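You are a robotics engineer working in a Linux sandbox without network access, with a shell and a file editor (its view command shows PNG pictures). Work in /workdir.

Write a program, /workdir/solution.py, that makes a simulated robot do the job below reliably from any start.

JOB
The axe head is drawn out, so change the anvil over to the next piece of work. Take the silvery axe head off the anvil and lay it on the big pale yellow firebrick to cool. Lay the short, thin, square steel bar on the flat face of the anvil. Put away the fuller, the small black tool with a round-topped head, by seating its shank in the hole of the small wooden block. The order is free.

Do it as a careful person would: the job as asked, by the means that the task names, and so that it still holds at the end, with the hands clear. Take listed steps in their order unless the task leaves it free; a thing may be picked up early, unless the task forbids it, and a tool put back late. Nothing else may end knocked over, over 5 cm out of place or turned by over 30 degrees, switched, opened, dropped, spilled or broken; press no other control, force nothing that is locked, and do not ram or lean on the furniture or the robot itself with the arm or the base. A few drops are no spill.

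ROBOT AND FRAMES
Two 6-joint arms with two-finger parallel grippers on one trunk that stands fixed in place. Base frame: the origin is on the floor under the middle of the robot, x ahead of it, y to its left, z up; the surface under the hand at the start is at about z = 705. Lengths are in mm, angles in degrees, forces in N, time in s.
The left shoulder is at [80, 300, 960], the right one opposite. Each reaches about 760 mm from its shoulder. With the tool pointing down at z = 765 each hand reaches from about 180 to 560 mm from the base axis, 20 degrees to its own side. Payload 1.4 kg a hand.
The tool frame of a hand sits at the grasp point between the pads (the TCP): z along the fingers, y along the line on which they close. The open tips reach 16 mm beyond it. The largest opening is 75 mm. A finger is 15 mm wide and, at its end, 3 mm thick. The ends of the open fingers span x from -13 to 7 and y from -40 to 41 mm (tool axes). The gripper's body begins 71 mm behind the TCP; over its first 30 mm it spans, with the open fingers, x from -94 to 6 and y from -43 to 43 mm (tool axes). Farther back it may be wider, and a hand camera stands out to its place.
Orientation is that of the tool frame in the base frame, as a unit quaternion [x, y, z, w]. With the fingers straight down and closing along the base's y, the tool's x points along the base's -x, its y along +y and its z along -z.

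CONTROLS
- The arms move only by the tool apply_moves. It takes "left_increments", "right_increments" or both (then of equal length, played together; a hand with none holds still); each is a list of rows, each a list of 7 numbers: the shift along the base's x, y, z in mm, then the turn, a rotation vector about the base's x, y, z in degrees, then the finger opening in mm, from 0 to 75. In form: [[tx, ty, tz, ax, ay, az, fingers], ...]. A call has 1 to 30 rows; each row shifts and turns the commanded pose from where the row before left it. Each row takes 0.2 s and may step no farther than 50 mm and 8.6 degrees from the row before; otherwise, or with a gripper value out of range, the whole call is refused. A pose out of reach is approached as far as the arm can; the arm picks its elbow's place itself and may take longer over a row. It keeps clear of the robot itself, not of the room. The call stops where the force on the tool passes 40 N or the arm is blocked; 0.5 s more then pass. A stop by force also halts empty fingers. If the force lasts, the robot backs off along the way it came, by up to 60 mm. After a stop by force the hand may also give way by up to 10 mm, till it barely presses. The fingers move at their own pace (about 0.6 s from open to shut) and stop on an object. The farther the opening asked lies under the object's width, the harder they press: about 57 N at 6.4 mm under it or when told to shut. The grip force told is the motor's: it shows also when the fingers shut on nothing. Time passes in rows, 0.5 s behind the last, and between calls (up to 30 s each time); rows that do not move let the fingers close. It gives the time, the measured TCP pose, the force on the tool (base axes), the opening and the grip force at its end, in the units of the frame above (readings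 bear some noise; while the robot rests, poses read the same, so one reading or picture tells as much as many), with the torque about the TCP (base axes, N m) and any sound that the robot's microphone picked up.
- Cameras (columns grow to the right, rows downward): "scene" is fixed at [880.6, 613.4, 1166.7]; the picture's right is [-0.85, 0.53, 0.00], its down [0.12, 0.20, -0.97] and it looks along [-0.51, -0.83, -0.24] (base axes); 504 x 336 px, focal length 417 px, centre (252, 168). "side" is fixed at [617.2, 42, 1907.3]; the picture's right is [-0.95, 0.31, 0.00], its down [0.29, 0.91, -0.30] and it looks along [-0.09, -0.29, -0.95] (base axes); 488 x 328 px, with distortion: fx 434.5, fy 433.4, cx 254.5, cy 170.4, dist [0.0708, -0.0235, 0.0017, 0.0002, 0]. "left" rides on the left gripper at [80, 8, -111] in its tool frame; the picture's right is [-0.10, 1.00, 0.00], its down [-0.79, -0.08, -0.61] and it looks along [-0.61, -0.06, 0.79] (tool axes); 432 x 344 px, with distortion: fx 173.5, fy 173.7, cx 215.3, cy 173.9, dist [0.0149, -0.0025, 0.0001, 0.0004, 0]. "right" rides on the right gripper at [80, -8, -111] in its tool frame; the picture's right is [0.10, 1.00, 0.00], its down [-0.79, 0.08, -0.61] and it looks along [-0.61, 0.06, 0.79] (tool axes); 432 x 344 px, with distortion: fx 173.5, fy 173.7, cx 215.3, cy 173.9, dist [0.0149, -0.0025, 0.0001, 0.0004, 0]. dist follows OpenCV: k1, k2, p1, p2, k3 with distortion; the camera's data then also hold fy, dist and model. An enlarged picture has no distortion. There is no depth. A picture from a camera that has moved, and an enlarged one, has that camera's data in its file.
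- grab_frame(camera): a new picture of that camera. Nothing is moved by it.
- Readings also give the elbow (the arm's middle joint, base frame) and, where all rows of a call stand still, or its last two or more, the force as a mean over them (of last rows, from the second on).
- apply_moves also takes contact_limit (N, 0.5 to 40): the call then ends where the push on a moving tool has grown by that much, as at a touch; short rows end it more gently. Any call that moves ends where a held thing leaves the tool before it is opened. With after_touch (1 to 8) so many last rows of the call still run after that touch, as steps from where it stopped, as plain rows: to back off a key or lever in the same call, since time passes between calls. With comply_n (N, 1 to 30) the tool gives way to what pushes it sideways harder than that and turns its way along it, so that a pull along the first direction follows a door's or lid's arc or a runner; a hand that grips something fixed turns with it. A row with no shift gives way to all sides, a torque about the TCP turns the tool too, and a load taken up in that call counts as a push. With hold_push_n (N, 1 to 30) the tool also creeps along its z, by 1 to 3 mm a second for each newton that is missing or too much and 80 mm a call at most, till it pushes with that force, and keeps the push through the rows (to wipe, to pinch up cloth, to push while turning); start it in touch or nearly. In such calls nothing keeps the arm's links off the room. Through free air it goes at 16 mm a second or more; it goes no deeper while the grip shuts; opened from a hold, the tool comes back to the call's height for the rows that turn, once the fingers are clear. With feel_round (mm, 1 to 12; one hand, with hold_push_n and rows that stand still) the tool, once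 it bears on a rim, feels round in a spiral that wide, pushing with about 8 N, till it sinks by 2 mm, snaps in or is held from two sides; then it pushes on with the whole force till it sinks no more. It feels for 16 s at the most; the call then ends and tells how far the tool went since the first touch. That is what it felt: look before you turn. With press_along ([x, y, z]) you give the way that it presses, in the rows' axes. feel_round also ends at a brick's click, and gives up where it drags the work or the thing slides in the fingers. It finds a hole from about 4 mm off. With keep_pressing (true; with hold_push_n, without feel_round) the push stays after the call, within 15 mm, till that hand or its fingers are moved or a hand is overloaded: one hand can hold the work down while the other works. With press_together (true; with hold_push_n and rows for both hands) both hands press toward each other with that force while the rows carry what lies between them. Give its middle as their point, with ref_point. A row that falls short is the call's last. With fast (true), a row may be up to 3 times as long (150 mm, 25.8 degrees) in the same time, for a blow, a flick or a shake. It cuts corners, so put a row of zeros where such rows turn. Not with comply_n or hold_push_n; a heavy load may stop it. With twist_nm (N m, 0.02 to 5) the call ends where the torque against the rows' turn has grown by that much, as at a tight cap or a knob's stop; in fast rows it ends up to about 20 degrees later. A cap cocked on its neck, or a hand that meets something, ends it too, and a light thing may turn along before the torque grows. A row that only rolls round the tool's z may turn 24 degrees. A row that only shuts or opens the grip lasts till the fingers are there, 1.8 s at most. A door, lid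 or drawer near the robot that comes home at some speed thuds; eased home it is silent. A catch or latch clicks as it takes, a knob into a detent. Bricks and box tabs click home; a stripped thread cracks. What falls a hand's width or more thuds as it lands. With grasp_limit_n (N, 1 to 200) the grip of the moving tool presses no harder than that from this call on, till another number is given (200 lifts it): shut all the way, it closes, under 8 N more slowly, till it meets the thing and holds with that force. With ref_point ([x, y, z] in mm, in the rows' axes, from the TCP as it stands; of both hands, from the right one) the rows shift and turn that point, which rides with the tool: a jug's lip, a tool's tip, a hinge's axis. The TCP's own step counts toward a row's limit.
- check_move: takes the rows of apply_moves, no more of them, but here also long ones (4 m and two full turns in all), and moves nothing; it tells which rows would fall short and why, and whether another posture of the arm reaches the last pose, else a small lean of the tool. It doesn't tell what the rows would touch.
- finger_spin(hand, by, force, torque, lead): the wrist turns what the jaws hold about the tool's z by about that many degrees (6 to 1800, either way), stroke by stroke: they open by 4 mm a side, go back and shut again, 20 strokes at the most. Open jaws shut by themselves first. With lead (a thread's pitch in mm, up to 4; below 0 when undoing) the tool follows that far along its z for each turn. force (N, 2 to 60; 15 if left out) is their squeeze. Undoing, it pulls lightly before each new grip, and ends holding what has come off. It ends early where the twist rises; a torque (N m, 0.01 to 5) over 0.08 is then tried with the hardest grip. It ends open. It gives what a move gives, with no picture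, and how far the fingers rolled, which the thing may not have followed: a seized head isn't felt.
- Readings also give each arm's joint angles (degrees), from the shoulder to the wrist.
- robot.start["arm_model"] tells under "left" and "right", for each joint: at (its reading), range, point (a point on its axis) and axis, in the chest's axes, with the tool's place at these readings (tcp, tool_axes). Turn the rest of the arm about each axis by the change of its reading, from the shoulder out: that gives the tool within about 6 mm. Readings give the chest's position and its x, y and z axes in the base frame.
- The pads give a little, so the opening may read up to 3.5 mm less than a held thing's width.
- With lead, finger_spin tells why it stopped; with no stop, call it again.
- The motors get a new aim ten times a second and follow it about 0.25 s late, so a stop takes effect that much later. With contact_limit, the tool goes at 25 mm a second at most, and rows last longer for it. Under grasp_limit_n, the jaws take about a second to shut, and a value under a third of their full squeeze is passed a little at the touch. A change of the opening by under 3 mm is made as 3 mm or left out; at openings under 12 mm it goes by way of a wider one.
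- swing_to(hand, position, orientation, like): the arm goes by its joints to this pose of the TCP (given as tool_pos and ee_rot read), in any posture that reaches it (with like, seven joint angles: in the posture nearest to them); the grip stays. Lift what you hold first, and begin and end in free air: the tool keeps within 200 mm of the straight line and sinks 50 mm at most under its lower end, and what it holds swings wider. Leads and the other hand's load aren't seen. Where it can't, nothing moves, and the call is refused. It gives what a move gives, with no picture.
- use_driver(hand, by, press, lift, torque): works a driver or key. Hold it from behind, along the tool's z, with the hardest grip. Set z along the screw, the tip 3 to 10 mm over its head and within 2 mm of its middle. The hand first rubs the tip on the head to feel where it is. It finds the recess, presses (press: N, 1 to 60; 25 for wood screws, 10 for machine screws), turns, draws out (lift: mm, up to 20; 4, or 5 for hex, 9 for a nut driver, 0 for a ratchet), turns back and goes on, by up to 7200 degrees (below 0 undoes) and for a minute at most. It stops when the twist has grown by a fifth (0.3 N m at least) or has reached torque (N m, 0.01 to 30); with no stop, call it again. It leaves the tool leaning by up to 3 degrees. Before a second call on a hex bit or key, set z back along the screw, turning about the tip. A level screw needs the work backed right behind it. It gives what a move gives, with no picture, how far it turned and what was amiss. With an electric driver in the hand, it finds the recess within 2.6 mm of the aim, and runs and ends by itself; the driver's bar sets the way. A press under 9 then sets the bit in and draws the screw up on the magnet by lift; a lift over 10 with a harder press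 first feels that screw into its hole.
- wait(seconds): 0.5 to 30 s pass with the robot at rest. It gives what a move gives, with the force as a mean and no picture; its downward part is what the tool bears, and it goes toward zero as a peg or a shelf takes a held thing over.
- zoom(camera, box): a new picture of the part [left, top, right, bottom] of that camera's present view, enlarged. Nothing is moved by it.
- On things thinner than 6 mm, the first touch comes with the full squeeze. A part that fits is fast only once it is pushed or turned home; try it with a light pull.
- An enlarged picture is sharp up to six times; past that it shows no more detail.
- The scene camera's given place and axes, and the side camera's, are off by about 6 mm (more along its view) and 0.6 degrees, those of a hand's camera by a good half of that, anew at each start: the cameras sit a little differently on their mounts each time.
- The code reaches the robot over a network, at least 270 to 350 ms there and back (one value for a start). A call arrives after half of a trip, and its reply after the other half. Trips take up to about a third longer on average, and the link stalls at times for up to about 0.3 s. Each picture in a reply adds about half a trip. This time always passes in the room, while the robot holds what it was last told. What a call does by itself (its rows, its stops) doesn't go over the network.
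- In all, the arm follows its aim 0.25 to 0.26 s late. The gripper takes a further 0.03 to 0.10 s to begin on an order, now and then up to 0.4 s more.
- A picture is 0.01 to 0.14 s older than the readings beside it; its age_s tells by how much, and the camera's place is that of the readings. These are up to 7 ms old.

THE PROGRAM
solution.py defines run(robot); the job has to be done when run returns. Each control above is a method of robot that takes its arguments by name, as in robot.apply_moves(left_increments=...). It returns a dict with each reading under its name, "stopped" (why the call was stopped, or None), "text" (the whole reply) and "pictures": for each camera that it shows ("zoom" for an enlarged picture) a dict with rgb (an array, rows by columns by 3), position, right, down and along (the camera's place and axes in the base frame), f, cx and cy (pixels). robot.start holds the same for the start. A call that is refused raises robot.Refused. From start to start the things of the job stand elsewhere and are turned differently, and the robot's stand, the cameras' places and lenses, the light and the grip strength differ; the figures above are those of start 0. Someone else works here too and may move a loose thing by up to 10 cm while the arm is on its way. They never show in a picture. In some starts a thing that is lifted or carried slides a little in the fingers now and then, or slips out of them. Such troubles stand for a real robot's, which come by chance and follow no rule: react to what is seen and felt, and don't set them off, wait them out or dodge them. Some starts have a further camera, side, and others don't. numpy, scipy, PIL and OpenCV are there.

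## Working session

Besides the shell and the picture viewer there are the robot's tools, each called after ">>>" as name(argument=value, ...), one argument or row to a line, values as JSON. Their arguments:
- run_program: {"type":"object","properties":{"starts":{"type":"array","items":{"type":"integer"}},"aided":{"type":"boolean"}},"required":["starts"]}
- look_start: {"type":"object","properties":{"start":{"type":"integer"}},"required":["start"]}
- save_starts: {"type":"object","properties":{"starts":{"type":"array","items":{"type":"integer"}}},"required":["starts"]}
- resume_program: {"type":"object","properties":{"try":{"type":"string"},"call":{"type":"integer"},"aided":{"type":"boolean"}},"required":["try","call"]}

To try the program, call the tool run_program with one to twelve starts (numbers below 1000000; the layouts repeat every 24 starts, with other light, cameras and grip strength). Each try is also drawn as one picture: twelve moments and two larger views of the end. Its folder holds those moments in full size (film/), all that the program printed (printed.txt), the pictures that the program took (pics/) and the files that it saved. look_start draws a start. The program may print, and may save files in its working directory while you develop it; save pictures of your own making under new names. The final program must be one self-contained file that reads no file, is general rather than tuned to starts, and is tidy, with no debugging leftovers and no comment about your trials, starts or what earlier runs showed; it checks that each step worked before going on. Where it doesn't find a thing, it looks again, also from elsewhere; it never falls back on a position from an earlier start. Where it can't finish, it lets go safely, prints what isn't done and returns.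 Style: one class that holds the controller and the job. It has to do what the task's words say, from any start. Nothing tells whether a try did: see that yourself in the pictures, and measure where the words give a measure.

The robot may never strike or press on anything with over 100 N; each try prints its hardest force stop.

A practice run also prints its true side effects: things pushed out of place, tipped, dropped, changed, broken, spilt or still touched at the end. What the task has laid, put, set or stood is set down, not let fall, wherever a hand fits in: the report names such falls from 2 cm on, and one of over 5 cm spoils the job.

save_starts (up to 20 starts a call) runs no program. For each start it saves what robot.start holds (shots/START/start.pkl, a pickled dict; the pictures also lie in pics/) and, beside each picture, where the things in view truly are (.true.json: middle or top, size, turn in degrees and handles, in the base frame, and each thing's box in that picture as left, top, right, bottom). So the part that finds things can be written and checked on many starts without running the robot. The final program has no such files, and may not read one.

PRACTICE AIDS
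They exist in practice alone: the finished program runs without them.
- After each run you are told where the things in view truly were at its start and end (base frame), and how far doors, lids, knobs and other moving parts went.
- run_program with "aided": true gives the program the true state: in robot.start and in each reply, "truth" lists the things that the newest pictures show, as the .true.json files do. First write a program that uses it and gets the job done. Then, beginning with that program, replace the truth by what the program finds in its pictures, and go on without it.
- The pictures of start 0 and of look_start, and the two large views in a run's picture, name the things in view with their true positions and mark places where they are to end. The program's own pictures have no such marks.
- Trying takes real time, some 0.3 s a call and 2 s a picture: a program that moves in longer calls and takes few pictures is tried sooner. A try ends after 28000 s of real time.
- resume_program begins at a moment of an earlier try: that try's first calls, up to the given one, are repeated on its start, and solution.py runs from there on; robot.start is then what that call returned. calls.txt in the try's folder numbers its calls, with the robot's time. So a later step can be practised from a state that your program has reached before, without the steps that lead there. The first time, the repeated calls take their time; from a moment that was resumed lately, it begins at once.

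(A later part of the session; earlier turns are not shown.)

```bash
cd /workdir; cat src/a_kin.py src/b_cal.py
```

```text
"""Change the anvil over: axe head to the firebrick, bar to the anvil, fuller to its block.

The hand cameras do all the seeing.  Matched features calibrate each arm, the things are found
by fitting their shapes to the pictures, and every grasp and set-down is planned from those fits.
Lengths are in mm and angles in degrees; a pose is a 4 x 4 matrix in the base frame.
"""
from itertools import product
from types import SimpleNamespace as Record

import cv2
import numpy as np
from scipy import ndimage
from scipy.spatial import ConvexHull, cKDTree
from scipy.spatial.transform import Rotation

X, Y, Z = np.eye(3)
JOINTS = [0, 1, 3, 4, 5, 6]
FRICTION_LAG = np.array([0.22, 0.65, -0.5, 0.45, 0.35, 0.38])  # degrees
JOINT_LEVER = np.array([9, 9, 7, 5, 5, 4])  # mm per degree
JOINT_GIVE = np.array([0.7, 0.7, 0.7, 5.7, 5.7, 5.7])  # degrees per N m
TRUNK_X = 195.0  # a low hand's camera has to stay this far ahead of the robot's middle
ELBOW_BENT = 31.0  # with a straighter elbow the force readings run wild
LINK_KG = (1.3, 1.0, 0.5, 0.9)
BENCH_Z = 705.0
ANVIL_TOP, BLOCK_TOP, SHANK = 215.0, 44.0, 36.4
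STAND_OFF, LIFT, OVERLOOK = 55.0, 35.0, 90.0  # back from a grasp, up from it, and up from a goal
MAP_LOW, MAP_HIGH, MAP_STEP = np.array([0, -860]), np.array([940, 860]), 8.0

# An arm's errors: joint offsets, joint sag per N m, shift and turn of the camera on its mount.
ERROR_GUESS = np.array([0] * 6 + [0, 0.03, 0.02, 0.4, 0.2, 0] + [0.0] * 6)
ERROR_SPREAD = np.array([0.1, 0.1, 0.1, 3, 3, 3] + [1e-3, 0.02, 0.02, 0.1, 0.15, 0.1] + [1.5, 1.5, 6] + [0.3] * 3)
SLACK_SPREAD = 0.12
REGRASP = 4.0  # what one more grasp costs in a plan
SURE = 0.4  # the score from which a fit is believed
TOUCH = 16.0  # a tool that ends this far from its aim is held up by something
IN_HAND = (4, 1.5, 4, 3, 8, 3)
RESTING = (20, 20, 3, 0.1, 0.1, 15)  # how freely a resting thing shifts and turns in a fit

# Where a hand looks over the bench from: heading, radius, height, lean and roll.
SURVEY = [(-32, 360, 360, 20, 0), (-20, 350, 290, 4, 0), (-14, 470, 370, 34, -55), (-4, 440, 330, 24, 60),
          (8, 340, 380, 22, 0), (24, 350, 290, 5, -30), (38, 440, 320, 28, 10)]


# ---------------------------------------------------------------- geometry

def unit(v):
    return v / np.maximum(np.linalg.norm(v, axis=-1, keepdims=True), 1e-12)


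def dot(a, b):
    return (a * b).sum(-1)


def wrap(angle, period=360.0):
    return (angle + period / 2) % period - period / 2


def pose(place=(0, 0, 0), turn=(0, 0, 0)):
    """Poses from places and rotation vectors."""
    place, turn = np.broadcast_arrays(np.asarray(place, float), np.asarray(turn, float))
    out = np.zeros(place.shape[:-1] + (4, 4))
    matrices = Rotation.from_rotvec(np.radians(turn).reshape(-1, 3)).as_matrix()
    out[..., :3, :3] = matrices.reshape(place.shape + (3,))
    out[..., :3, 3] = place
    out[..., 3, 3] = 1
    return out


def spin(axis, angle, through=(0, 0, 0)):
    """Turns about an axis through a point."""
    out = pose(turn=np.asarray(angle, float)[..., None] * axis)
    out[..., :3, 3] = through - turned(out, through)
    return out


def turned(frame, vectors):
    return (frame[..., :3, :3] @ np.asarray(vectors, float)[..., None])[..., 0]


def placed(frame, points):
    return turned(frame, points) + frame[..., :3, 3]


def inverse(frame):
    out = np.zeros_like(frame)
    out[..., :3, :3] = np.swapaxes(frame[..., :3, :3], -1, -2)
    out[..., :3, 3] = -turned(out, frame[..., :3, 3])
    out[..., 3, 3] = 1
    return out


def nudged(frame, change):
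    """A pose shifted, and turned about its own origin, along the base axes."""
    out = pose(turn=change[..., 3:]) @ frame
    out[..., :3, 3] = frame[..., :3, 3] + change[..., :3]
    return out


def turn_between(a, b):
    """Rotation vectors, in base axes, that take poses a to poses b."""
    change = b[..., :3, :3] @ np.swapaxes(a[..., :3, :3], -1, -2)
    turns = Rotation.from_matrix(change.reshape(-1, 3, 3)).as_rotvec(degrees=True)
    return turns.reshape(change.shape[:-1])


def angle_about(axis, a, b):
    return np.degrees(np.arctan2(dot(axis, np.cross(a, b)), dot(a, b) - dot(a, axis) * dot(b, axis)))


def hand_pose(place, heading, lean, roll=0.0):
    """The tool leaning from straight down toward a heading, then rolled about its own z."""
    return pose(place) @ spin(Z, heading) @ spin(Y, 180 - np.asarray(lean, float)) @ spin(Z, roll)


def backed_off(tool):
    return pose(LIFT * Z) @ tool @ pose(-STAND_OFF * Z)


def between(a, b, step=30.0, turn=6.0):
    """Poses along the straight way from a to b, without a."""
    shift, rotation = b[:3, 3] - a[:3, 3], turn_between(a, b)
    count = max(1, int(np.ceil(max(np.linalg.norm(shift) / step, np.linalg.norm(rotation) / turn))))
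    return nudged(a, np.arange(1, count + 1)[:, None] / count * np.concatenate([shift, rotation]))


# ---------------------------------------------------------------- arm kinematics

def arm_from(start, hand):
    model, chest = start["arm_model"][hand], np.array(start["chest position"])
    arm = Record(name=hand, at=np.array(model["at"])[JOINTS], limits=np.array(model["range"])[JOINTS],
                 points=np.array(model["point"])[JOINTS] + chest, axes=unit(np.array(model["axis"])[JOINTS]))
    axes = Rotation.from_matrix(np.array(model["tool_axes"]).T).as_rotvec(degrees=True)
    arm.tool = pose(np.array(model["tcp"]) + chest, axes)
    arm.limits[2, 0] = ELBOW_BENT
    arm.base = arm.points[0]
    arm.wrist = arm.points[4] + arm.axes[4] * dot(arm.points[5] - arm.points[4], arm.axes[4])
    arm.home = backward(arm, hand_pose([arm.base[0] + 340, arm.base[1], BENCH_Z + 180], 0, 0))
    return arm


def forward(arm, q):
    """Tool poses, and the joints' points and axes, for joint angles."""
    frame, points, axes = pose(np.zeros(np.shape(q)[:-1] + (3,))), [], []
    for i in range(6):
        points.append(placed(frame, arm.points[i]))
        axes.append(turned(frame, arm.axes[i]))
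        frame = frame @ spin(arm.axes[i], q[..., i] - arm.at[i], arm.points[i])
    return frame @ arm.tool, np.stack(points, -2), np.stack(axes, -2)


def backward(arm, tool):
    """Joint angles (elbow up) for tool poses; the elbow angle goes negative beyond the reach."""
    (a1, a2, _, _, a5, a6), (p1, p2, p3, p4) = arm.axes, arm.points[:4]
    motion = tool @ inverse(arm.tool)
    d1 = angle_about(a1, arm.wrist - p1, placed(motion, arm.wrist) - p1)
    motion = spin(a1, -d1, p1) @ motion
    roll_axis = turned(motion, a6)
    side = np.degrees(np.arcsin(np.clip(dot(roll_axis, a2), -1, 1)) - np.arcsin(dot(a6, a2)))
    d5 = side * np.sign(dot(np.cross(a5, a6), a2))
    pitch = angle_about(a2, turned(spin(a5, d5), a6), roll_axis)
    d6 = angle_about(a6, a5, turned(inverse(spin(a2, pitch) @ spin(a5, d5)) @ motion, a5))
    span = placed(motion, arm.wrist) - turned(spin(a2, pitch), arm.wrist - p4) - p2
    upper, fore, length = np.linalg.norm(p3 - p2), np.linalg.norm(p4 - p3), np.linalg.norm(span, axis=-1)
    bend = np.degrees(np.arccos(np.clip((length ** 2 - upper ** 2 - fore ** 2) / (2 * upper * fore), -1, 1)))
    d3 = bend - angle_about(a2, p3 - p2, p4 - p3)
    d2 = angle_about(a2, p3 - p2 + turned(spin(a2, d3), p4 - p3), span)
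    q = wrap(arm.at + np.stack([d1, d2, d3, pitch - d2 - d3, d5, d6], -1))
    q[..., 2] = arm.at[2] + d3 - np.maximum(length - upper - fore, 0)
    return q


def gravity_torques(arm, q, load):
    """Torques (N m) that the links and a load (kg) at the TCP put on the joints."""
    tool, points, axes = forward(arm, q)
    p = np.moveaxis(points, -2, 0)
    centres = [(p[1] + p[2]) / 2, (p[2] + p[3]) / 2, p[4], p[5] + 50 * tool[..., :3, 2], tool[..., :3, 3]]
    torques = np.zeros(np.shape(q))
    for centre, kg, last in zip(centres, LINK_KG + (load,), (1, 2, 3, 5, 5)):
        moment = dot(np.cross(centre[..., None, :] - points, -0.0098 * Z), axes)
        torques += np.asarray(kg)[..., None] * moment * (np.arange(6) <= last)
    return torques


# ---------------------------------------------------------------- solids

def solid(points):
    """A convex solid: its corners, face planes and the edges with the two faces beside each."""
    hull = ConvexHull(np.asarray(points, float))
    edges = [(*(set(hull.simplices[i]) & set(hull.simplices[j])), i, j)
             for i, others in enumerate(hull.neighbors) for j in others
             if i < j and dot(hull.equations[i, :3], hull.equations[j, :3]) < 0.9995]
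    edges = np.array(edges)
    return Record(corners=hull.points[hull.vertices], planes=np.unique(hull.equations.round(5), axis=0),
                  ends=hull.points[edges[:, :2]], sides=hull.equations[edges[:, 2:], :3])


def corners(xs, ys, zs):
    return list(product(xs, ys, zs))


def depth_outside(solids, points):
    """How far points lie outside the nearest of some solids (negative inside)."""
    return np.min([(points @ s.planes[:, :3].T + s.planes[:, 3]).max(-1) for s in solids], axis=0)


def hidden(solids, eye, points, slack=1.0):
    """Which points are screened from the eye by solids (all in one frame)."""
    out = np.zeros(points.shape[:-1], bool)
    for s in solids:
        height = s.planes[:, :3] @ eye + s.planes[:, 3] + slack
        rate = (points - eye) @ s.planes[:, :3].T
        meet = -height / np.where(np.abs(rate) < 1e-9, 1e-9, rate)
        enter, leave = np.where(rate < 0, meet, 0).max(-1), np.where(rate < 0, 1, meet).min(-1)
        out |= np.maximum(enter, 0) < np.minimum(leave, 1)
    return out


def hand_solids(gap):
    """The gripper in its tool frame: finger tips, finger roots, slides, body and wrist."""
    sections = [(16, -9, 3.5), (-6, -17, 8), (-34, -40, 17), (-58, -90, 33), (-74, -94, 33)]
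    parts = [solid([p for z, x, thick in pair for p in corners((x, 7), (side * gap / 2, side * (gap / 2 + thick)), [z])])
             for pair in zip(sections, sections[1:]) for side in (-1, 1)]
    return parts + [solid(corners((-94, 8), (-46, 46), (-101, -66))), solid(corners((-80, -8), (-36, 36), (-200, -101)))]


# ---------------------------------------------------------------- pictures

def view_from(picture, camera):
    """A pinhole view from a camera pose whose axes are the picture's right, down and along."""
    rgb, f, centre = picture["rgb"], float(picture["f"]), np.array([picture["cx"], picture["cy"]], float)
    if picture.get("dist") is not None:
        lens = np.array([[f, 0, centre[0]], [0, f, centre[1]], [0, 0, 1]])
        real = lens.copy()
        real[1, 1] = picture.get("fy", f)
        maps = cv2.initUndistortRectifyMap(real, np.array(picture["dist"], float), None, lens, rgb.shape[1::-1], cv2.CV_32FC1)
        rgb = cv2.remap(rgb, *maps, cv2.INTER_CUBIC, borderMode=cv2.BORDER_REPLICATE)
    tone = np.log(rgb.astype(np.float32) + 12)
    return Record(rgb=rgb, tone=tone, soft=cv2.GaussianBlur(tone, (0, 0), 0.5 + f / 600), f=f, centre=centre, pose=camera)


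def reported_camera(picture):
    axes = np.column_stack([picture[k] for k in ("right", "down", "along")])
    return pose(picture["position"], Rotation.from_matrix(axes).as_rotvec(degrees=True))


def project(view, points):
    local = (points - view.pose[:3, 3]) @ view.pose[:3, :3]
    return view.f * local[..., :2] / np.maximum(local[..., 2:], 1e-3) + view.centre


def sight_lines(view, pixels):
    """Unit rays through pixels, in the camera's axes."""
    return unit(np.concatenate([(pixels - view.centre) / view.f, np.ones(pixels.shape[:-1] + (1,))], -1))


def sample(image, pixels):
    """Bilinear samples of an image at pixels of any shape; zero outside it."""
    flat = np.clip(pixels.reshape(-1, 2), -1e4, 1e4).astype(np.float32)
    padded = np.resize(flat, (len(flat) // 1024 + 1, 1024, 2))
    values = cv2.remap(image, padded, None, cv2.INTER_LINEAR)
    return values.reshape((-1,) + image.shape[2:])[:len(flat)].reshape(pixels.shape[:-1] + image.shape[2:])


def shadow_of(view, solids, frame):
    """The pixels that solids cover."""
    mask = np.zeros(view.rgb.shape[:2], np.uint8)
    for s in solids:
        points = placed(frame, s.corners)
        if ((points - view.pose[:3, 3]) @ view.pose[:3, 2]).min() > 5:
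            cv2.fillConvexPoly(mask, cv2.convexHull(np.int32(project(view, points) * 8)), 1, shift=3)
    return mask


def clear_of(view, solids, frame):
    """The pixels that are well clear of solids."""
    return 1 - cv2.dilate(shadow_of(view, solids, frame), np.ones((2 * int(view.f * 0.015) + 1,) * 2)).astype(np.float32)


def find_features(view):
    grey = np.uint8(255 * (cv2.cvtColor(view.rgb, cv2.COLOR_RGB2GRAY) / 255) ** 0.6)
    sift = cv2.SIFT_create(900, contrastThreshold=0.008, edgeThreshold=8, enable_precise_upscale=True)
    spots, marks = sift.detectAndCompute(grey, np.uint8(view.clear > 0.5))
    if len(spots) < 2:
        return np.zeros((0, 3)), np.zeros((0, 128), np.float32)
    return sight_lines(view, np.array([s.pt for s in spots])), np.sqrt(marks / marks.sum(1, keepdims=True))


def match_features(a, b, gate):
    """Pairs of rays that show the same spot, agreeing with the known poses within a gate (radians)."""
    if min(len(a.rays), len(b.rays)) < 10:
        return np.zeros((0, 2, 3))
    likeness = a.marks @ b.marks.T
    best = likeness.argmax(1)
    second, first = np.sqrt(np.maximum(2 - 2 * np.partition(likeness, -2, axis=1)[:, -2:], 1e-9)).T
    keep = (first < 0.8 * second) & (likeness.argmax(0)[best] == np.arange(len(best)))
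    pairs = np.stack([a.rays[keep], b.rays[best[keep]]], 1)
    pairs = pairs[np.abs(ray_misses(pairs, a.pose, b.pose)) < gate]
    if len(pairs) < 10:
        return pairs[:0]
    if gate > 0.02:
        flat = pairs[..., :2] / pairs[..., 2:]
        _, good = cv2.findEssentialMat(flat[:, 0].copy(), flat[:, 1].copy(), np.eye(3), cv2.USAC_MAGSAC, 0.999, 0.006)
        pairs = pairs[:0] if good is None or good.sum() < 10 else pairs[good.ravel() > 0]
    return pairs[::len(pairs) // 120 + 1]


def ray_misses(pairs, a, b):
    """The angles by which pairs of rays from cameras a and b miss each other."""
    ray_a, ray_b, line = turned(a, pairs[:, 0]), turned(b, pairs[:, 1]), unit(b[..., :3, 3] - a[..., :3, 3])
    normal_a, normal_b = np.cross(ray_a, line), np.cross(ray_b, line)
    return dot(normal_a, ray_b) / np.sqrt(dot(normal_a, normal_a) + dot(normal_b, normal_b) + 1e-9)


# ---------------------------------------------------------------- arm calibration

def corrected(arm):
    """The arm with its calibrated joint offsets; its home place is taken to be as read."""
    actual = Record(at=arm.at - arm.error[:6], points=arm.points, axes=arm.axes, tool=arm.tool)
    shift = (forward(arm, arm.home)[0] - forward(actual, arm.home)[0])[:3, 3] * (X + Y)
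    actual.points, actual.wrist, actual.tool = arm.points + shift, arm.wrist + shift, pose(shift) @ arm.tool
    return actual


def extra_torques(arm, q, load):
    return gravity_torques(arm, q, load) - gravity_torques(arm, arm.home, 0.0)


def sag(arm, q, load):
    return arm.error[6:12] * extra_torques(arm, q, load)


def station_cameras(arm):
    """True camera poses at the arm's picture stations, and how the errors and the slack move them."""
    q, slack, mount, load = (np.array([getattr(view, k) for view in arm.stations]) for k in ("q", "slack", "mount", "load"))
    tool, points, axes = forward(corrected(arm), q + sag(arm, q, load) + slack)
    cameras = tool @ mount @ pose(arm.error[12:15], arm.error[15:])
    by_joint = np.concatenate([np.cross(np.radians(axes), cameras[:, None, :3, 3] - points), axes], -1)
    chain = np.zeros((len(q), 6, len(arm.error) + 6 * len(q)))
    for i, (camera, joints, torques) in enumerate(zip(cameras, by_joint, extra_torques(arm, q, load))):
        chain[i, :, :18] = np.hstack([joints.T, joints.T * torques, np.kron(np.eye(2), camera[:3, :3])])
        chain[i, :, 18 + 6 * i:24 + 6 * i] = joints.T
    return cameras, chain.reshape(6 * len(q), -1)


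def calibrate(arm, scales):
    """Adjust the arm's errors till the matched features meet, at shrinking robust scales (radians)."""
    size = 6 * len(arm.stations)
    weight = np.concatenate([ERROR_SPREAD, np.full(size, SLACK_SPREAD)]) ** -2.0
    first, second = arm.links.T
    columns = np.column_stack([6 * first[:, None] + np.arange(6), 6 * second[:, None] + np.arange(6)])
    for scale in scales if len(arm.pairs) else ():
        cameras, chain = station_cameras(arm)
        misses = ray_misses(arm.pairs, cameras[first], cameras[second])
        slopes = np.zeros((len(misses), 12))
        for k, step in enumerate(np.eye(6) * 1e-3):
            moved = nudged(cameras, step)
            slopes[:, k] = (ray_misses(arm.pairs, moved[first], cameras[second]) - misses) * 1e3
            slopes[:, 6 + k] = (ray_misses(arm.pairs, cameras[first], moved[second]) - misses) * 1e3
        trusted = slopes * (0.25 / (scale * (1 + (misses / scale / 1.5) ** 2)) ** 2)[:, None]
        normal = np.bincount((columns[:, :, None] * size + columns[:, None]).ravel(),
                             (trusted[:, :, None] * slopes[:, None]).ravel(), size * size).reshape(size, size)
        pull = np.bincount(columns.ravel(), (trusted * misses[:, None]).ravel(), size)
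        state = np.concatenate([arm.error - ERROR_GUESS] + [s.slack for s in arm.stations])
        state -= np.linalg.solve(chain.T @ normal @ chain + np.diag(weight), chain.T @ pull + weight * state)
        arm.error = ERROR_GUESS + state[:18]
        for station, slack in zip(arm.stations, state[18:].reshape(-1, 6)):
            station.slack = slack
    arm.actual = corrected(arm)
    for view, camera in zip(arm.stations, station_cameras(arm)[0]):
        view.pose = camera
```

```bash
cd /workdir; cat src/c_fit.py src/d_things.py src/e_find.py src/f_plan.py
```

```text
# ---------------------------------------------------------------- fitting shapes to pictures

def shape_from(parts, piece):
    """A shape of convex parts, with its outer edges cut into short pieces."""
    pieces = []
    for part in parts:
        others = [p for p in parts if p is not part]
        for (a, b), sides in zip(part.ends, part.sides):
            count = max(1, round(np.linalg.norm(b - a) / piece))
            for share in (np.arange(count) + 0.5) / count:
                if not others or depth_outside(others, a + share * (b - a)) > 0.2:
                    pieces.append([a + share * (b - a), (b - a) / count, *sides])
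    pieces = np.array(pieces)
    return Record(parts=parts, middles=pieces[:, 0], runs=pieces[:, 1], sides=pieces[:, 2:],
                  corners=np.concatenate([p.corners for p in parts]))


def outline(shape, frame, view, screens):
    """The edge pieces that a view shows, with their pixel normals pointing outward."""
    eye = placed(inverse(frame), view.pose[:3, 3])
    facing = dot(shape.sides, (eye - shape.middles)[:, None]) > 0
    rim = facing.sum(1) == 1
    keep = rim | facing.all(1) & (dot(shape.sides[:, 0], shape.sides[:, 1]) < 0.7)
    keep[keep] = ~hidden(shape.parts, eye, shape.middles[keep], 0.3)
    points = placed(frame, shape.middles[keep])
    pixels = project(view, points)
    seen = sample(view.clear, pixels) > 0.9
    for other in screens:
        back = inverse(other.frame)
        seen &= ~hidden(other.shape.body, placed(back, view.pose[:3, 3]), placed(back, points + 4 * unit(view.pose[:3, 3] - points)), 0)
    keep[keep] = seen
    points, pixels = points[seen], pixels[seen]
    runs = project(view, points + turned(frame, shape.runs[keep])) - pixels
    normals = unit(runs[:, ::-1] * [1, -1])
    outward = project(view, points + turned(frame, shape.sides[keep].sum(1))) - pixels
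    return Record(points=points, pixels=pixels, runs=runs, rim=rim[keep],
                  normals=normals * np.where(dot(normals, outward) < 0, -1, 1)[:, None],
                  scale=view.f / np.maximum((points - view.pose[:3, 3]) @ view.pose[:3, 2], 5))


def profiles(image, edge, offsets):
    """An image across each edge piece, averaged along the piece."""
    across = edge.pixels[:, None] + offsets[..., None] * edge.normals[:, None]
    return sample(image, across[:, :, None] + edge.runs[:, None, None] * np.linspace(-0.4, 0.4, 4)[:, None]).mean(2)


def nearest_steps(view, edge, reach):
    """How far (pixels) from each piece the picture's tone steps, and how clearly (0 to 1)."""
    step = np.maximum(reach * edge.scale / 6, 0.7)
    tones = profiles(view.tone, edge, step[:, None] * np.arange(-8, 9))
    rise = np.linalg.norm(tones[:, 2:] - tones[:, :-2], axis=-1)
    best = 1 + (rise * np.exp(-np.linspace(-1, 1, 15) ** 2))[:, 1:-1].argmax(1)
    left, peak, right = (rise[np.arange(len(best)), best + k] for k in (-1, 0, 1))
    fine = np.clip((right - left) / np.maximum(4 * peak - 2 * left - 2 * right, 1e-6), -1, 1)
    return (best - 7 + fine) * step, peak ** 2 / (peak ** 2 + 0.15 ** 2)


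def fit_pose(shape, frame, views, spread, reaches, screens=()):
    """Move a shape onto the edges in the views; spread says how freely it shifts and turns."""
    start, moved, normal = frame, np.zeros(6), np.diag(np.asarray(spread, float) ** -2)
    for reach in reaches:
        slopes, gaps, weights, lengths, slack = [], [], [], [], []
        for view in views:
            edge = outline(shape, frame, view, screens)
            gap, clarity = nearest_steps(view, edge, reach)
            push = np.column_stack([edge.normals, -dot(edge.normals, edge.pixels - view.centre) / view.f]) @ view.pose[:3, :3].T
            slopes.append(np.hstack([push, np.radians(np.cross(edge.points - frame[:3, 3], push))]))
            gaps.append(gap / edge.scale)
            weights.append(clarity)
            lengths.append(np.linalg.norm(edge.runs, axis=1) / edge.scale * np.where(edge.rim, 1, 0.4))
            slack.append(0.5 + 0.7 / edge.scale)
        slopes, gaps, weights, lengths, slack = map(np.concatenate, (slopes, gaps, weights, lengths, slack))
        change = np.zeros(6)
        for tolerance in (reach, reach / 2, reach / 4):
            misfit = (gaps - slopes @ change) / np.maximum(tolerance, slack)
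            trust = weights * lengths / 10 / slack ** 2 / (1 + misfit ** 2) ** 2
            change = np.linalg.solve(normal + (slopes.T * trust) @ slopes, slopes.T @ (trust * gaps) - normal @ moved)
        moved += change
        frame = nudged(start, moved)
    return frame


# ---------------------------------------------------------------- the things

def ring(outer, inner, heights):
    """Four convex parts between an outer and an inner quadrilateral."""
    return [solid([(*p, z) for p in (outer[i - 1], outer[i], inner[i - 1], inner[i]) for z in heights]) for i in range(4)]


def rectangle(x, y, middle=(0, 0)):
    return np.array([(-x, -y), (x, -y), (x, y), (-x, y)]) / 2 + middle


def drum(radius, heights):
    return solid([(radius * np.cos(a), radius * np.sin(a), z) for a in np.radians(range(0, 360, 18)) for z in heights])


def fuller_parts():
    arc = [(11.4 * np.cos(a), 59.4 + 11.4 * np.sin(a)) for a in np.radians([31, 50, 70, 90])]
    head = [(x, side * y, z) for x in (-21.7, 21.7) for side in (-1, 1) for y, z in [(20, 36.4), (20, 47.8)] + arc]
    return [solid(head), solid(corners((-8.85, 8.85), (-8.85, 8.85), (0, 36.4)))]


def axe_parts():
    """Slices from the bit to the poll; the origin is under the waist."""
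    bit = corners([-81], [-43], (0.5, 4.5)) + corners([-93], [10], (0.5, 4.5))
    cuts = [bit] + [corners([x], ys, zs) for x, ys, zs in [
        (-60, (-35, 11), (0.5, 8)), (-25, (-20.5, 12), (0.5, 13)), (2, (-12.6, 15.6), (0.5, 17.8)),
        (22, (-15.2, 16.7), (-0.5, 18)), (45, (-21.4, 18.8), (-6, 20.5)), (70, (-20.4, 16.2), (-7.7, 21.4))]]
    return [solid(a + b) for a, b in zip(cuts, cuts[1:])]


def anvil_body():
    """The slab, horn, waist and foot under the face, whose middle is the origin."""
    waist = corners((-68, 55), (-38, 38), [-135])
    return [solid(corners((-190, 115), (-41, 39), (-22, -1)) + corners((-75, 115), (-41, 39), [-58])),
            solid(corners([115], (-34, 34), (-58, -14)) + corners([238], (-5, 5), (-30, -20))),
            solid(corners((-75, 70), (-41, 39), [-58]) + waist),
            solid(waist + corners((-110, 100), (-80, 80), (-190, -ANVIL_TOP)))]


def grasps_about(point, yaw, width, cost, backs):
    """Tool poses that close along the thing's y turned by a yaw, from all round that axis: (pose, width, cost)."""
    square = pose(point, yaw * Z)
    return [(square @ spin(Y, angle) @ spin(Z, flip) @ pose(-back * Z), width, cost + back / 12)
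            for angle, flip, back in product(range(0, 360, 5), (0, 180), backs)]


def kind(parts, piece, colour, **traits):
    """A thing's shape and colour, its grasps, and the ways it can rest on a floor at z = 0.

    A colour is the shaded and the lit one and their spread, each as lightness, redness and blueness against the bench.
    In a tight spot a grasp may be skewed: shifted along the thing's x and rolled about it.
    """
    shape = shape_from(parts, piece)
    vars(shape).update(colour=np.array(colour), body=parts, rests=[(0, 0, 0)], level=0, period=180, bulk=0.9, grips=[],
                       skews=[(0, 0)])
    vars(shape).update(traits)
    shape.size = np.ptp(shape.corners, axis=0)
    shape.middle = shape.corners.min(0) + shape.size / 2
    shape.radius = max(np.linalg.norm(part.corners - shape.middle, axis=1).max() for part in shape.body)
    shape.rests = pose(turn=shape.rests)
    for rest in shape.rests:
        points = placed(rest, shape.corners)
        rest[:3, 3] = -(points.min(0) + points.max(0) * (X + Y)) / [2, 2, 1]
    if shape.grips:
        shape.grasps, shape.widths, shape.costs = map(np.array, zip(*(g for grip in shape.grips for g in grasps_about(*grip))))
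        along, roll = np.array(shape.skews, float).T
        shape.skews = pose(np.outer(along, X) + np.outer(np.abs(np.sin(np.radians(roll))), 24 * Z), np.outer(roll, X))
        shape.skew_costs = np.abs(along) / 8 + np.abs(roll) / 6 + 2 * (roll != 0)
    return shape


BARE_WOOD = np.array([(-0.2, 0, 0), (0.1, 0, 0), (0.15, 0.045, 0.055)])
KINDS = dict(
    brick=kind([solid(corners((-115, 115), (-57, 57), (0, 64)))], 14,
               [(0.3, -0.02, -0.12), (0.7, -0.06, -0.05), (0.15, 0.05, 0.08)]),
    block=kind(ring(rectangle(80, 70), rectangle(21, 21), (0, BLOCK_TOP)), 7,
               [(-0.45, 0.1, -0.2), (0.35, 0.03, -0.1), (0.2, 0.05, 0.06)]),
    anvil=kind(ring([(-187, -39), (89, -33), (89, 37), (-187, 37)], rectangle(21, 20.5, (-94, 2)), (-0.8, 0)), 11,
               [(0.35, -0.13, 0.2), (0.6, -0.14, 0.2), (0.2, 0.06, 0.07)], level=ANVIL_TOP, period=360, body=anvil_body()),
    tub=kind([drum(48, (0, 10))], 16, [(0.1, -0.52, 0.36), (0.4, -0.5, 0.35), (0.2, 0.1, 0.1)],
             level=71, period=12, body=[drum(48, (-71, 10))]),
    tin=kind([drum(75, (0, 190)), drum(80, (190, 196))], 24, [(-0.8, -0.19, -0.04), (0.05, -0.22, 0.03), (0.2, 0.04, 0.06)],
             period=12, body=[drum(80, (0, 196)), drum(25, (196, 222))]),
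    axe=kind(axe_parts(), 10, [(-0.3, -0.16, 0.19), (0.7, -0.16, 0.21), (0.3, 0.06, 0.07)], period=360,
             rests=[(0, -3, 0), (180, 0, 0)], task="the axe head is not seen on the firebrick", kg=0.35, opening=75,
             grips=[((-10, -1, 14), 7, 30, 0, (0, 4))]),
    bar=kind([solid(corners((-85, 85), (-6, 6), (-6, 6)))], 8, [(-0.9, -0.1, 0.16), (-0.2, -0.18, 0.23), (0.22, 0.07, 0.1)],
             task="the bar is not seen on the anvil", kg=0.19, opening=44, grips=[((0, 0, 11), 0, 12, 0, [0])],
             skews=list(product((-55, 0, 55), range(-28, 29, 7)))),
    fuller=kind(fuller_parts(), 7, [(-1.25, 0.06, -0.04), (-0.2, -0.05, 0.1), (0.15, 0.04, 0.05)], period=360, bulk=0.4,
                rests=[(0, 0, 0), (121.5, 0, 0), (90, 0, 0), (0, 90, 0), (73, 0, 0), (0, 70.6, 0)],
                task="the fuller is not seen seated in its block", kg=0.48, opening=75,
                grips=[((0, 0, 54), 90, 43, 0, (0, 6)), ((0, 0, 44), 0, 40, 1, (0, 4))]))
SHAPES = KINDS


# ---------------------------------------------------------------- finding things

def grid(low, high, step, height=0.0):
    xs, ys = np.meshgrid(np.arange(low[0], high[0], step), np.arange(low[1], high[1], step), indexing="ij")
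    return np.stack([xs, ys, np.full(xs.shape, height)], -1)


def bench_tone(views):
    points = grid((200, -450), (650, 450), 10.0, BENCH_Z)
    tones = [sample(v.tone, pixels)[sample(v.clear, pixels) > 0.9] for v in views for pixels in [project(v, points)]]
    return np.median(np.concatenate(tones), axis=0)


def likeness(view, colour):
    """How well each pixel fits a colour, anywhere between its shaded and its lit form, which may be burnt out."""
    (dark, light, spread), to_colour = colour, np.array([(0, 1, 0), (1, -1, -1), (0, 0, 1)])
    forms = np.minimum(np.linspace(dark, light, 7) @ np.linalg.inv(to_colour) + view.bench, np.log(255 + 12))
    scaled = np.float32(to_colour / spread)
    misfit = np.min([cv2.transform(view.soft - form, scaled.T) ** 2 @ np.ones(3, np.float32) for form in np.float32(forms)], axis=0)
    return 1 / (1 + (misfit / 4) ** 2)


def blobs(shape, views, likes, points, allowed, count):
    """The places and yaws on a level grid at which a patch of the thing's size and colour stands out."""
    step = points[1, 0, 0] - points[0, 0, 0]
    total, weight = np.zeros((2,) + points.shape[:2], np.float32)
    for view, like in zip(views, likes):
        pixels = project(view, points + Z * shape.size[2] * shape.bulk)
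        seen = sample(view.clear, pixels) * (view.f / np.linalg.norm(points - view.pose[:3, 3], axis=-1))
        total, weight = total + seen * sample(like, pixels), weight + seen
    picture = np.float32(total / (weight + 0.05))
    half = step * np.ceil((np.linalg.norm(shape.size[:2]) / 2 + 25) / step)
    around = grid((-half, -half), (half + 1, half + 1), step)
    yaws, answers = np.arange(0, 180, max(4, 800 / shape.size[0])), []
    for yaw in yaws:
        outside = (np.abs(turned(spin(Z, -yaw), around)) - shape.size / 2)[..., :2].max(-1)
        core, rim = np.clip(0.5 - outside / step, 0, 1), np.abs(outside - 15) < 9
        answers.append(cv2.filter2D(picture, -1, np.float32(core / core.sum() - rim / rim.sum())))
    best = np.max(answers, axis=0) * allowed
    peaks = np.argwhere(best == ndimage.maximum_filter(best, int(40 / step)))
    peaks = peaks[np.argsort(-best[tuple(peaks.T)])[:count]]
    return [(points[i, j], yaws[np.argmax([a[i, j] for a in answers])]) for i, j in peaks if best[i, j] > 0.05]


def contrasts(view, like, edge, pixels):
    """How far edge pieces, put at pixels, have the thing's colour inside and another outside."""
    across = edge.normals * np.maximum(2.5 * edge.scale, 1.3)[:, None]
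    step = np.linalg.norm(sample(view.soft, pixels - across) - sample(view.soft, pixels + across), axis=-1)
    return sample(like, pixels - across) * (1 - sample(like, pixels + across) + 2 * step / (step + 0.2)) / 3


def weakest_side(edge, support):
    """The support of an outline, in which a short side that has none counts as much as a long one."""
    sides = np.exp(6 * (edge.normals @ turned(spin(Z, np.arange(0, 360, 45)), X)[:, :2].T - 1))
    sides *= (np.linalg.norm(edge.runs, axis=1) / edge.scale * edge.rim)[:, None]
    weights = np.minimum(sides.sum(0), 12) + 1e-9
    return weights.sum() / (weights / (support @ sides / (sides.sum(0) + 1e-9) + 0.15)).sum(-1) - 0.15


def ratings(shape, frame, views, likes, shifts, screens, sharp=False):
    """How well the views show a shape at a pose, for each of some shifts; sharp also asks for exact edges."""
    total, weight, longest = np.zeros(len(shifts)), 1e-6, 0.0
    for view, like in zip(views, likes):
        edge = outline(shape, frame, view, screens)
        if edge.rim.any():
            support = contrasts(view, like, edge, project(view, edge.points + shifts[:, None]))
            if sharp:
                gap, clarity = nearest_steps(view, edge, 2)
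                support = np.sqrt(support * clarity / (1 + (gap / (0.6 * edge.scale + 0.7)) ** 2))
            lengths = np.linalg.norm(edge.runs, axis=1) * edge.rim
            total, weight = total + lengths.sum() * weakest_side(edge, support), weight + lengths.sum()
            longest = max(longest, (lengths / edge.scale).sum())
    enough = shape.size.max() * (1.3 if len(views) > 1 else 0.5)  # a single close view may show the thing end on
    return total / weight * min(longest / enough, 1)


def best_fit(shape, guesses, views, shifts, spread, screens=(), likes=None):
    """The best fit of a shape from guesses (pose and weight), each of which may be off by any of some shifts."""
    likes, starts, fits = likes or [likeness(view, shape.colour) for view in views], [], []
    for frame, weight in guesses:
        scores = ratings(shape, frame, views, likes, shifts, screens) * weight
        for _ in range(3 if len(guesses) < 12 else 1):
            starts.append((scores.max(), weight, pose(shifts[scores.argmax()]) @ frame))
            scores[np.linalg.norm(shifts - shifts[scores.argmax()], axis=1) < 7] = -1
    for _, weight, frame in sorted(starts, key=lambda start: -start[0])[:8]:
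        frame = fit_pose(shape, frame, views, spread, (6, 5, 4, 3, 2), screens)
        fits.append(Record(frame=frame, score=weight * ratings(shape, frame, views, likes, np.zeros((1, 3)), screens, True)[0]))
    return max(fits, key=lambda fit: fit.score)


def shifts_within(reach):
    return grid((-reach, -reach), (reach + 1, reach + 1), 4.0).reshape(-1, 3)


def shifts_across(view, reach):
    return turned(view.pose, shifts_within(reach))


def search(shape, views, floors, screens, count):
    """Fits of a thing resting on one of some floors, the best first.

    A floor is a level grid with its mask, the thing's rests on it, and places to try whatever their colour.
    """
    likes, fits = [likeness(view, shape.colour) for view in views], []
    for points, allowed, rests, places in floors:
        for place, yaw in places or blobs(shape, views, likes, points, allowed, count):
            sharpness = [sample(v.clear, project(v, place)) * v.f / np.linalg.norm(v.pose[:3, 3] - place) for v in views]
            best, plain = np.argsort(sharpness)[-4:], not places and shape.size[0] > 2 * shape.size[1]
            guesses = [(pose(place, (yaw + turn) * Z) @ rest, 0.92 if i else 1)
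                       for turn in range(0, shape.period, 180 if plain else 12) for i, rest in enumerate(rests)]
            fits.append(best_fit(shape, guesses, [views[i] for i in best], shifts_within(20 if plain else 36), RESTING,
                                 screens, [likes[i] for i in best]))
    return sorted(fits, key=lambda fit: -fit.score)


# ---------------------------------------------------------------- room to move

def carve(views, things):
    """An upper bound on the height of whatever stands on the bench, from where bare wood is seen."""
    points = grid(MAP_LOW, MAP_HIGH, MAP_STEP)
    depths = []
    for view in views:
        bare = cv2.medianBlur(np.uint8(likeness(view, BARE_WOOD) > 0.45), 5)
        depth = np.float32(bare * 1e4)
        for thing in things:
            covered = cv2.dilate(shadow_of(view, thing.shape.body, thing.frame), np.ones((5, 5))) > bare
            depth[covered] = 1e4 if thing.shape.grips else np.linalg.norm(middle_of(thing) - view.pose[:3, 3])
        depths.append(depth * (view.clear > 0.9))
    heights = np.full(points.shape[:2], BENCH_Z + ANVIL_TOP - 20, np.float32)
    for level in np.arange(heights.max(), BENCH_Z, -10):
        for view, depth in zip(views, depths):
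            spots = points + level * Z
            heights[sample(depth, project(view, spots)) > np.linalg.norm(spots - view.pose[:3, 3], axis=-1)] = level - 10
    return np.maximum(ndimage.grey_opening(heights, 2), BENCH_Z)


def room_at(things, points):
    """How far points lie from the bench and from things on it."""
    room = points[..., 2] - BENCH_Z
    for thing in things:
        near = np.linalg.norm(points - middle_of(thing), axis=-1) < thing.shape.radius + 100
        local = (points[near] - thing.frame[:3, 3]) @ thing.frame[:3, :3]
        room[near] = np.minimum(room[near], depth_outside(thing.shape.body, local))
    return room


def clearance(heights, points):
    cells = np.clip(np.int32((points[..., :2] - MAP_LOW) / MAP_STEP + 0.5), 0, np.array(heights.shape) - 1)
    return points[..., 2] - heights[cells[..., 0], cells[..., 1]]


def middle_of(thing):
    return placed(thing.frame, thing.shape.middle)


def hand_points(arm, tools, gap, shut):
    """Points that span the hand, its camera, the wrist and the forearm at tool poses; the first 48 are the fingers' ends."""
    parts = hand_solids(shut)[:2] + hand_solids(gap)
    points = np.concatenate([s.corners for s in parts] + [s.ends.mean(1) for s in parts[-2:]]
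                            + [corners((70, 92), (-20, 20), (-122, -100)), corners((25, 45), [0], [-111])])
    points = points @ np.swapaxes(tools[:, :3, :3], -1, -2) + tools[:, None, :3, 3]
    _, joints, axes = forward(arm.actual, backward(arm.actual, tools))
    forearm = [joints[:, 3] + share * (joints[:, 2] - joints[:, 3]) + side * axes[:, 3] - 35 * Z
               for share, side in product((-0.12, 0.12, 0.4), (-42, 0, 42))]
    return np.concatenate([points, np.stack(forearm, 1)], axis=1)


def joint_margins(arm, tools):
    q = backward(arm.actual, tools)
    return np.minimum(q - arm.limits[:, 0], arm.limits[:, 1] - q), q


def joints_for(arm, tools):
    """Joint angles for tool poses; where one is out of reach, the tool leans as little as it must."""
    sideways = unit(np.cross(tools[:, :3, 3] - arm.base, Z))
    leans = np.array(sorted(np.arange(-45, 61, 1.5), key=abs))[:, None, None] * sideways
    margins, q = joint_margins(arm, nudged(tools, np.concatenate([0 * leans, leans], -1)))
    return q[np.minimum(margins.min(-1), 0.5).argmax(0), np.arange(len(tools))]


def awkwardness(arm, tools, shape, things, heights):
    """What it costs to grasp or let go at tool poses; infinite where joints or things forbid it."""
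    costs = np.full(tools.shape[:-2], np.inf)
    able = (tools[..., 2, 2] < -0.25) & (np.linalg.norm(tools[..., :3, 3] - arm.base, axis=-1) < 780)
    able &= placed(tools, arm.mount[:3, 3] - STAND_OFF * Z)[..., 0] > TRUNK_X
    for chunk in np.array_split(np.flatnonzero(able), able.sum() // 2000 + 1) if able.any() else ():
        some = tools.reshape(-1, 4, 4)[chunk]
        margins, q = joint_margins(arm, some)
        for other in (backed_off(some), pose(LIFT * Z) @ some):
            margins = np.minimum(margins, joint_margins(arm, other)[0])
        keep = margins.min(1) > 2
        some, q = some[keep], q[keep]
        points = hand_points(arm, some, shape.opening, shape.widths.min())
        room = room_at(things, points)
        tip_room, room = room[:, :48].min(1), room[:, 48:].min(1)
        back = (backed_off(some) - some)[:, None, :3, 3]
        for shift in (back / 2, back, back + 60 * Z, back + 120 * Z, 70 * Z):
            room = np.minimum(room, room_at(things, points[:, 48:] + shift).min(1))
        cost = np.exp(-margins[keep] / [6, 6, 5, 6, 12, 8]) @ [4, 4, 3, 4, 4, 4]
        cost += ((q[:, 4] - 90) / 70) ** 2 + (q[:, 5] / 130) ** 2 + 5 * np.exp(-np.maximum(room, 0) / 7)
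        cost += np.clip(10 - clearance(heights, points[:, 48:]), 0, 40).max(1) / 8
        costs.flat[chunk[keep]] = np.where((tip_room > -2) & (room > 3), cost, np.inf)
    return costs
```

```bash
cd /workdir; cat dev.py; cat h2.py; cat b1.py; cat lv.py; cat sl.sh
```

```text
# ---- development tail
import pickle, time, copy
np.set_printoptions(precision=1, suppress=True, linewidth=200)
NAMES=dict(tin='quench oil tin',tub='lid',brick='yellow firebrick',block='hole in the wooden block',anvil='anvil face',bar='short square bar',fuller='bottom fuller',axe='axe head forging')
class Spy:
    def __init__(s, robot):
        s.r = robot; s.start = robot.start; s.Refused = robot.Refused; s.calls = []; s.t=0; s.truth = {t['name']: t for t in robot.start.get('truth', [])}; s.notes=[]
    def __getattr__(s, name):
        def call(**k):
            r = getattr(s.r, name)(**k)
            for t in r.get('truth', []): s.truth[t['name']] = t
            s.t=r.get('time_s',s.t)
            s.calls.append((name, k, {a: b for a, b in r.items() if a not in ('truth','pictures')}))
            if r.get('stopped') or 'out of reach' in r.get('text',''): m=f"   STOP {len(s.calls)} {(r['stopped'] or r['text'][r['text'].find('out of reach')+40:])[:90]!r}"; s.notes.append(m)
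            return r
        return call
class Dev(AnvilChange):
    log=[]; lines=[]
    def report(s,what,thing,fit,views):
        F=fit.frame; t=s.robot.truth.get(NAMES[thing.name]); c=placed(F,thing.shape.middle)
        m=f"{len(s.robot.calls):3d} t{s.robot.t:4.0f} {what:10s} {thing.name:6s} {c} yaw {np.degrees(np.arctan2(F[1,0],F[0,0])):.0f} tilt {np.degrees(np.arccos(np.clip(F[2,2],-1,1))):.0f} s {fit.score:.2f}"
        if t and views and 'centre' in t: m+=f"  err {c-t['centre']} true yaw {t['yaw']:.0f} tilt {t['tilt']}"
        if hasattr(fit,'change'): m+=f" ch {fit.change[:3,3]} {turn_between(np.eye(4),fit.change)}"
        if what=='laid' or what=='grasp': m+=f" gaps {[a.gap for a in s.arms]}"
        s.lines+=s.robot.notes; s.robot.notes.clear(); s.lines.append(m); s.log.append((what,thing.name,F.copy(),fit.score,list(views),dict(s.robot.truth),len(s.robot.calls),{k:copy.copy(t.frame) for k,t in s.things.items()}))
    def say(s,*a): s.lines.append(' '.join(map(str,a)))
    def dump(s):
        for e in s.log:
            for v in e[4]:
                for k in ('tone','marks','soft'): vars(v).pop(k,None)
                v.clear=np.uint8(v.clear); v.past_hand=np.uint8(v.past_hand)
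        for a in s.arms: a.stations=a.survey=a.thing=None
        pickle.dump(dict(log=s.log,calls=s.robot.calls,arms=s.arms,unknown=s.unknown),open('log.pkl','wb')); open('lines.txt','w').write('\n'.join(s.lines+s.robot.notes)+'\n')
def run(robot):
    job=Dev(Spy(robot)); t=time.process_time()
    try: job.run()
    finally: job.say('errors',[a.error[[3,4,5,12,13,14]] for a in job.arms]); job.dump(); print('calls',len(job.robot.calls),'stops',sum('STOP' in l for l in job.lines),'cpu',round(time.process_time()-t))
exec(open('lv.py').read().split("if __name__")[0])
ims=[]
for r in ['013_start14','013_start2','015_start1','015_start3','015_start4','015_start6']:
    log,d=loadlog(r); a=d['arms'][0]; prev=None
    for e in log:
        if e.what=='held' and prev=='grasp' and e.name in('bar','axe'):
            v=e.views[0]; T=v.pose@inverse(v.mount@pose(a.error[12:15],a.error[15:])); ih=Record(**{**vars(v),'pose':inverse(T)@v.pose,'clear':v.past_hand}); H=inverse(T)@e.frame; sh=KINDS[e.name]; out=f'{r} {e.name} '
            for al in (0,-60,-40,-25,25,40,60):
                g=[(spin(Y,t)@H@pose(al*X),1-abs(t)/300) for t in range(-80,81,8)]
                f=best_fit(sh,g,[ih],shifts_across(ih,12)*(X+Z),IN_HAND); out+=f'| {al}: {f.score:.2f} {placed(inverse(H),f.frame[:3,3])[0]:.0f} '
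            print(out)
            if e.name=='bar': ims.append(pic(e))
        prev=e.what
montage(ims[:8],4,'pics/a.png')
# replay logged finds:  python b1.py [glob] [-v]
exec(open('lv.py').read().split("if __name__")[0]); exec(open('src/g_job.py').read())
NAMES=dict(tin='quench oil tin',tub='lid',brick='yellow firebrick',block='hole in the wooden block',anvil='anvil face',bar='short square bar',fuller='bottom fuller',axe='axe head forging')
class J(AnvilChange):
    def report(s,*a): pass
ST=pickle.load(open('shots/3/start.pkl','rb'))
def runs(pat): return [r.split('/')[1] for p in pat.split(',') for r in sorted(glob.glob(f'runs/{p}/log.pkl'))]
def job_at(e):
    j=J(Record(start=ST))
    for k,t in e.things.items(): j.things[k].frame=t.frame
    return j
def tilt(F): return np.degrees(np.arccos(np.clip(F[2,2],-1,1)))
if __name__=='__main__':
    S={}; ims=[]; only=[a for a in sys.argv[2:] if a in NAMES]
    for r in runs(sys.argv[1]):
        log,_=loadlog(r); seen=set(); touched=set()
        for e in log:
            if e.what=='grasp': touched.add(e.name)
            if e.what not in('find','survey') or (e.call,e.name) in seen or e.name in('block','anvil') or only and e.name not in only: continue
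            seen.add((e.call,e.name)); j=job_at(e); t=j.things[e.name]; t.touched=e.name in touched; T=e.truth.get(NAMES[e.name])
            if T is None: continue
            c=np.array(T['centre']); near=None
            if e.what=='find':
                v=e.views[-1]; d=unit(v.pose[:3,2]); p=project(v,c)
                if not all(sample(v.clear,project(v,c))>.5 for v in e.views[-1:]): continue
                near=c+[8,-8,0]
            f=j.sightings(t,e.views,near); ok=[x for x in f if np.linalg.norm((x.middle-c)[:2])<(12 if near is not None else 28) and abs(x.middle[2]-c[2])<13 and (e.name!='fuller' or abs(tilt(x.frame)-T['tilt'])<12)]
            good=max([x.score for x in ok],default=0); bad=max([x.score for x in f if all(x is not o for o in ok)],default=0)
            S.setdefault((e.what,e.name),[]).append((good,bad))
            if good<.45 and e.name!='tin' or bad>good-.08:
                print(r,e.call,e.what,e.name,f'good {good:.2f} bad {bad:.2f}',f[0].middle-c if f else '',f'tilt {tilt(f[0].frame):.0f}/{T["tilt"]}' if f else '')
                if near is not None and f: e.score=f[0].score; ims.append(pic(e,-1,1.8,f[0].frame))
    for k,v in S.items(): v=np.array(v); print(k,len(v),'good',np.percentile(v[:,0],[0,10,50]),'bad',np.percentile(v[:,1],[50,90,100]))
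    if ims: montage(ims[:15],5,'pics/a.png')
exec(open('ld.py').read())
def loadlog(run):
    d=pickle.load(open(f'runs/{run}/log.pkl','rb')); out=[]
    for what,name,F,score,views,truth,call,frames in d['log']:
        for v in views:
            if not hasattr(v,'tone'): v.tone=np.log(v.rgb.astype(np.float32)+12); v.soft=cv2.GaussianBlur(v.tone,(0,0),.5+v.f/600); v.clear=v.clear.astype(np.float32); v.past_hand=vars(v).get('past_hand',v.clear).astype(np.float32)
        things={k:Record(name=k,shape=KINDS[k],frame=f) for k,f in frames.items() if f is not None}
        out.append(Record(what=what,name=name,frame=F,score=score,views=views,truth=truth,call=call,things=things,others=[t for k,t in things.items() if k!=name]))
    return out,d
def pic(e,i=-1,box=None,F=None):
    v=Record(**vars(e.views[i]))
    if e.what=='held': v.clear=v.past_hand
    im=draw(v,[(KINDS[e.name],e.frame if F is None else F)],box); im=cv2.resize(im,(432,344) if box is None else (344,344),interpolation=cv2.INTER_AREA)
    cv2.putText(im,f'{e.call} {e.what} {e.name} {e.score:.2f}',(4,16),0,.5,(0,255,255),1); return im
if __name__=='__main__':
    ims=[]
    for a in sys.argv[1:]:
        if '_' in a: log,_=loadlog(a); continue
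        c,*n=a.split(':'); e=[e for e in log if e.call==int(c) and e.views and (not n or n[0] in (e.name,e.what))][0]
        ims+=[pic(e,i) for i in range(len(e.views))][-2:]
    montage(ims,4,'pics/a.png')
# short log
grep -v -e 'survey ' $1/lines.txt | awk '{k=$0; sub(/^ *[0-9]+ t *[0-9]+ /,"",k); split(k,a," "); key=$1 a[1] a[2]; if (a[1]=="find" && key==last) next; last=key; print}' | sed -e 's/  */ /g' -e 's/\[ /[/g' -e 's/true yaw/T/' -e 's/tilt/t/g' -e 's/yaw/y/' -e 's/recognise/rec/' | cut -c1-${2:-150}
```

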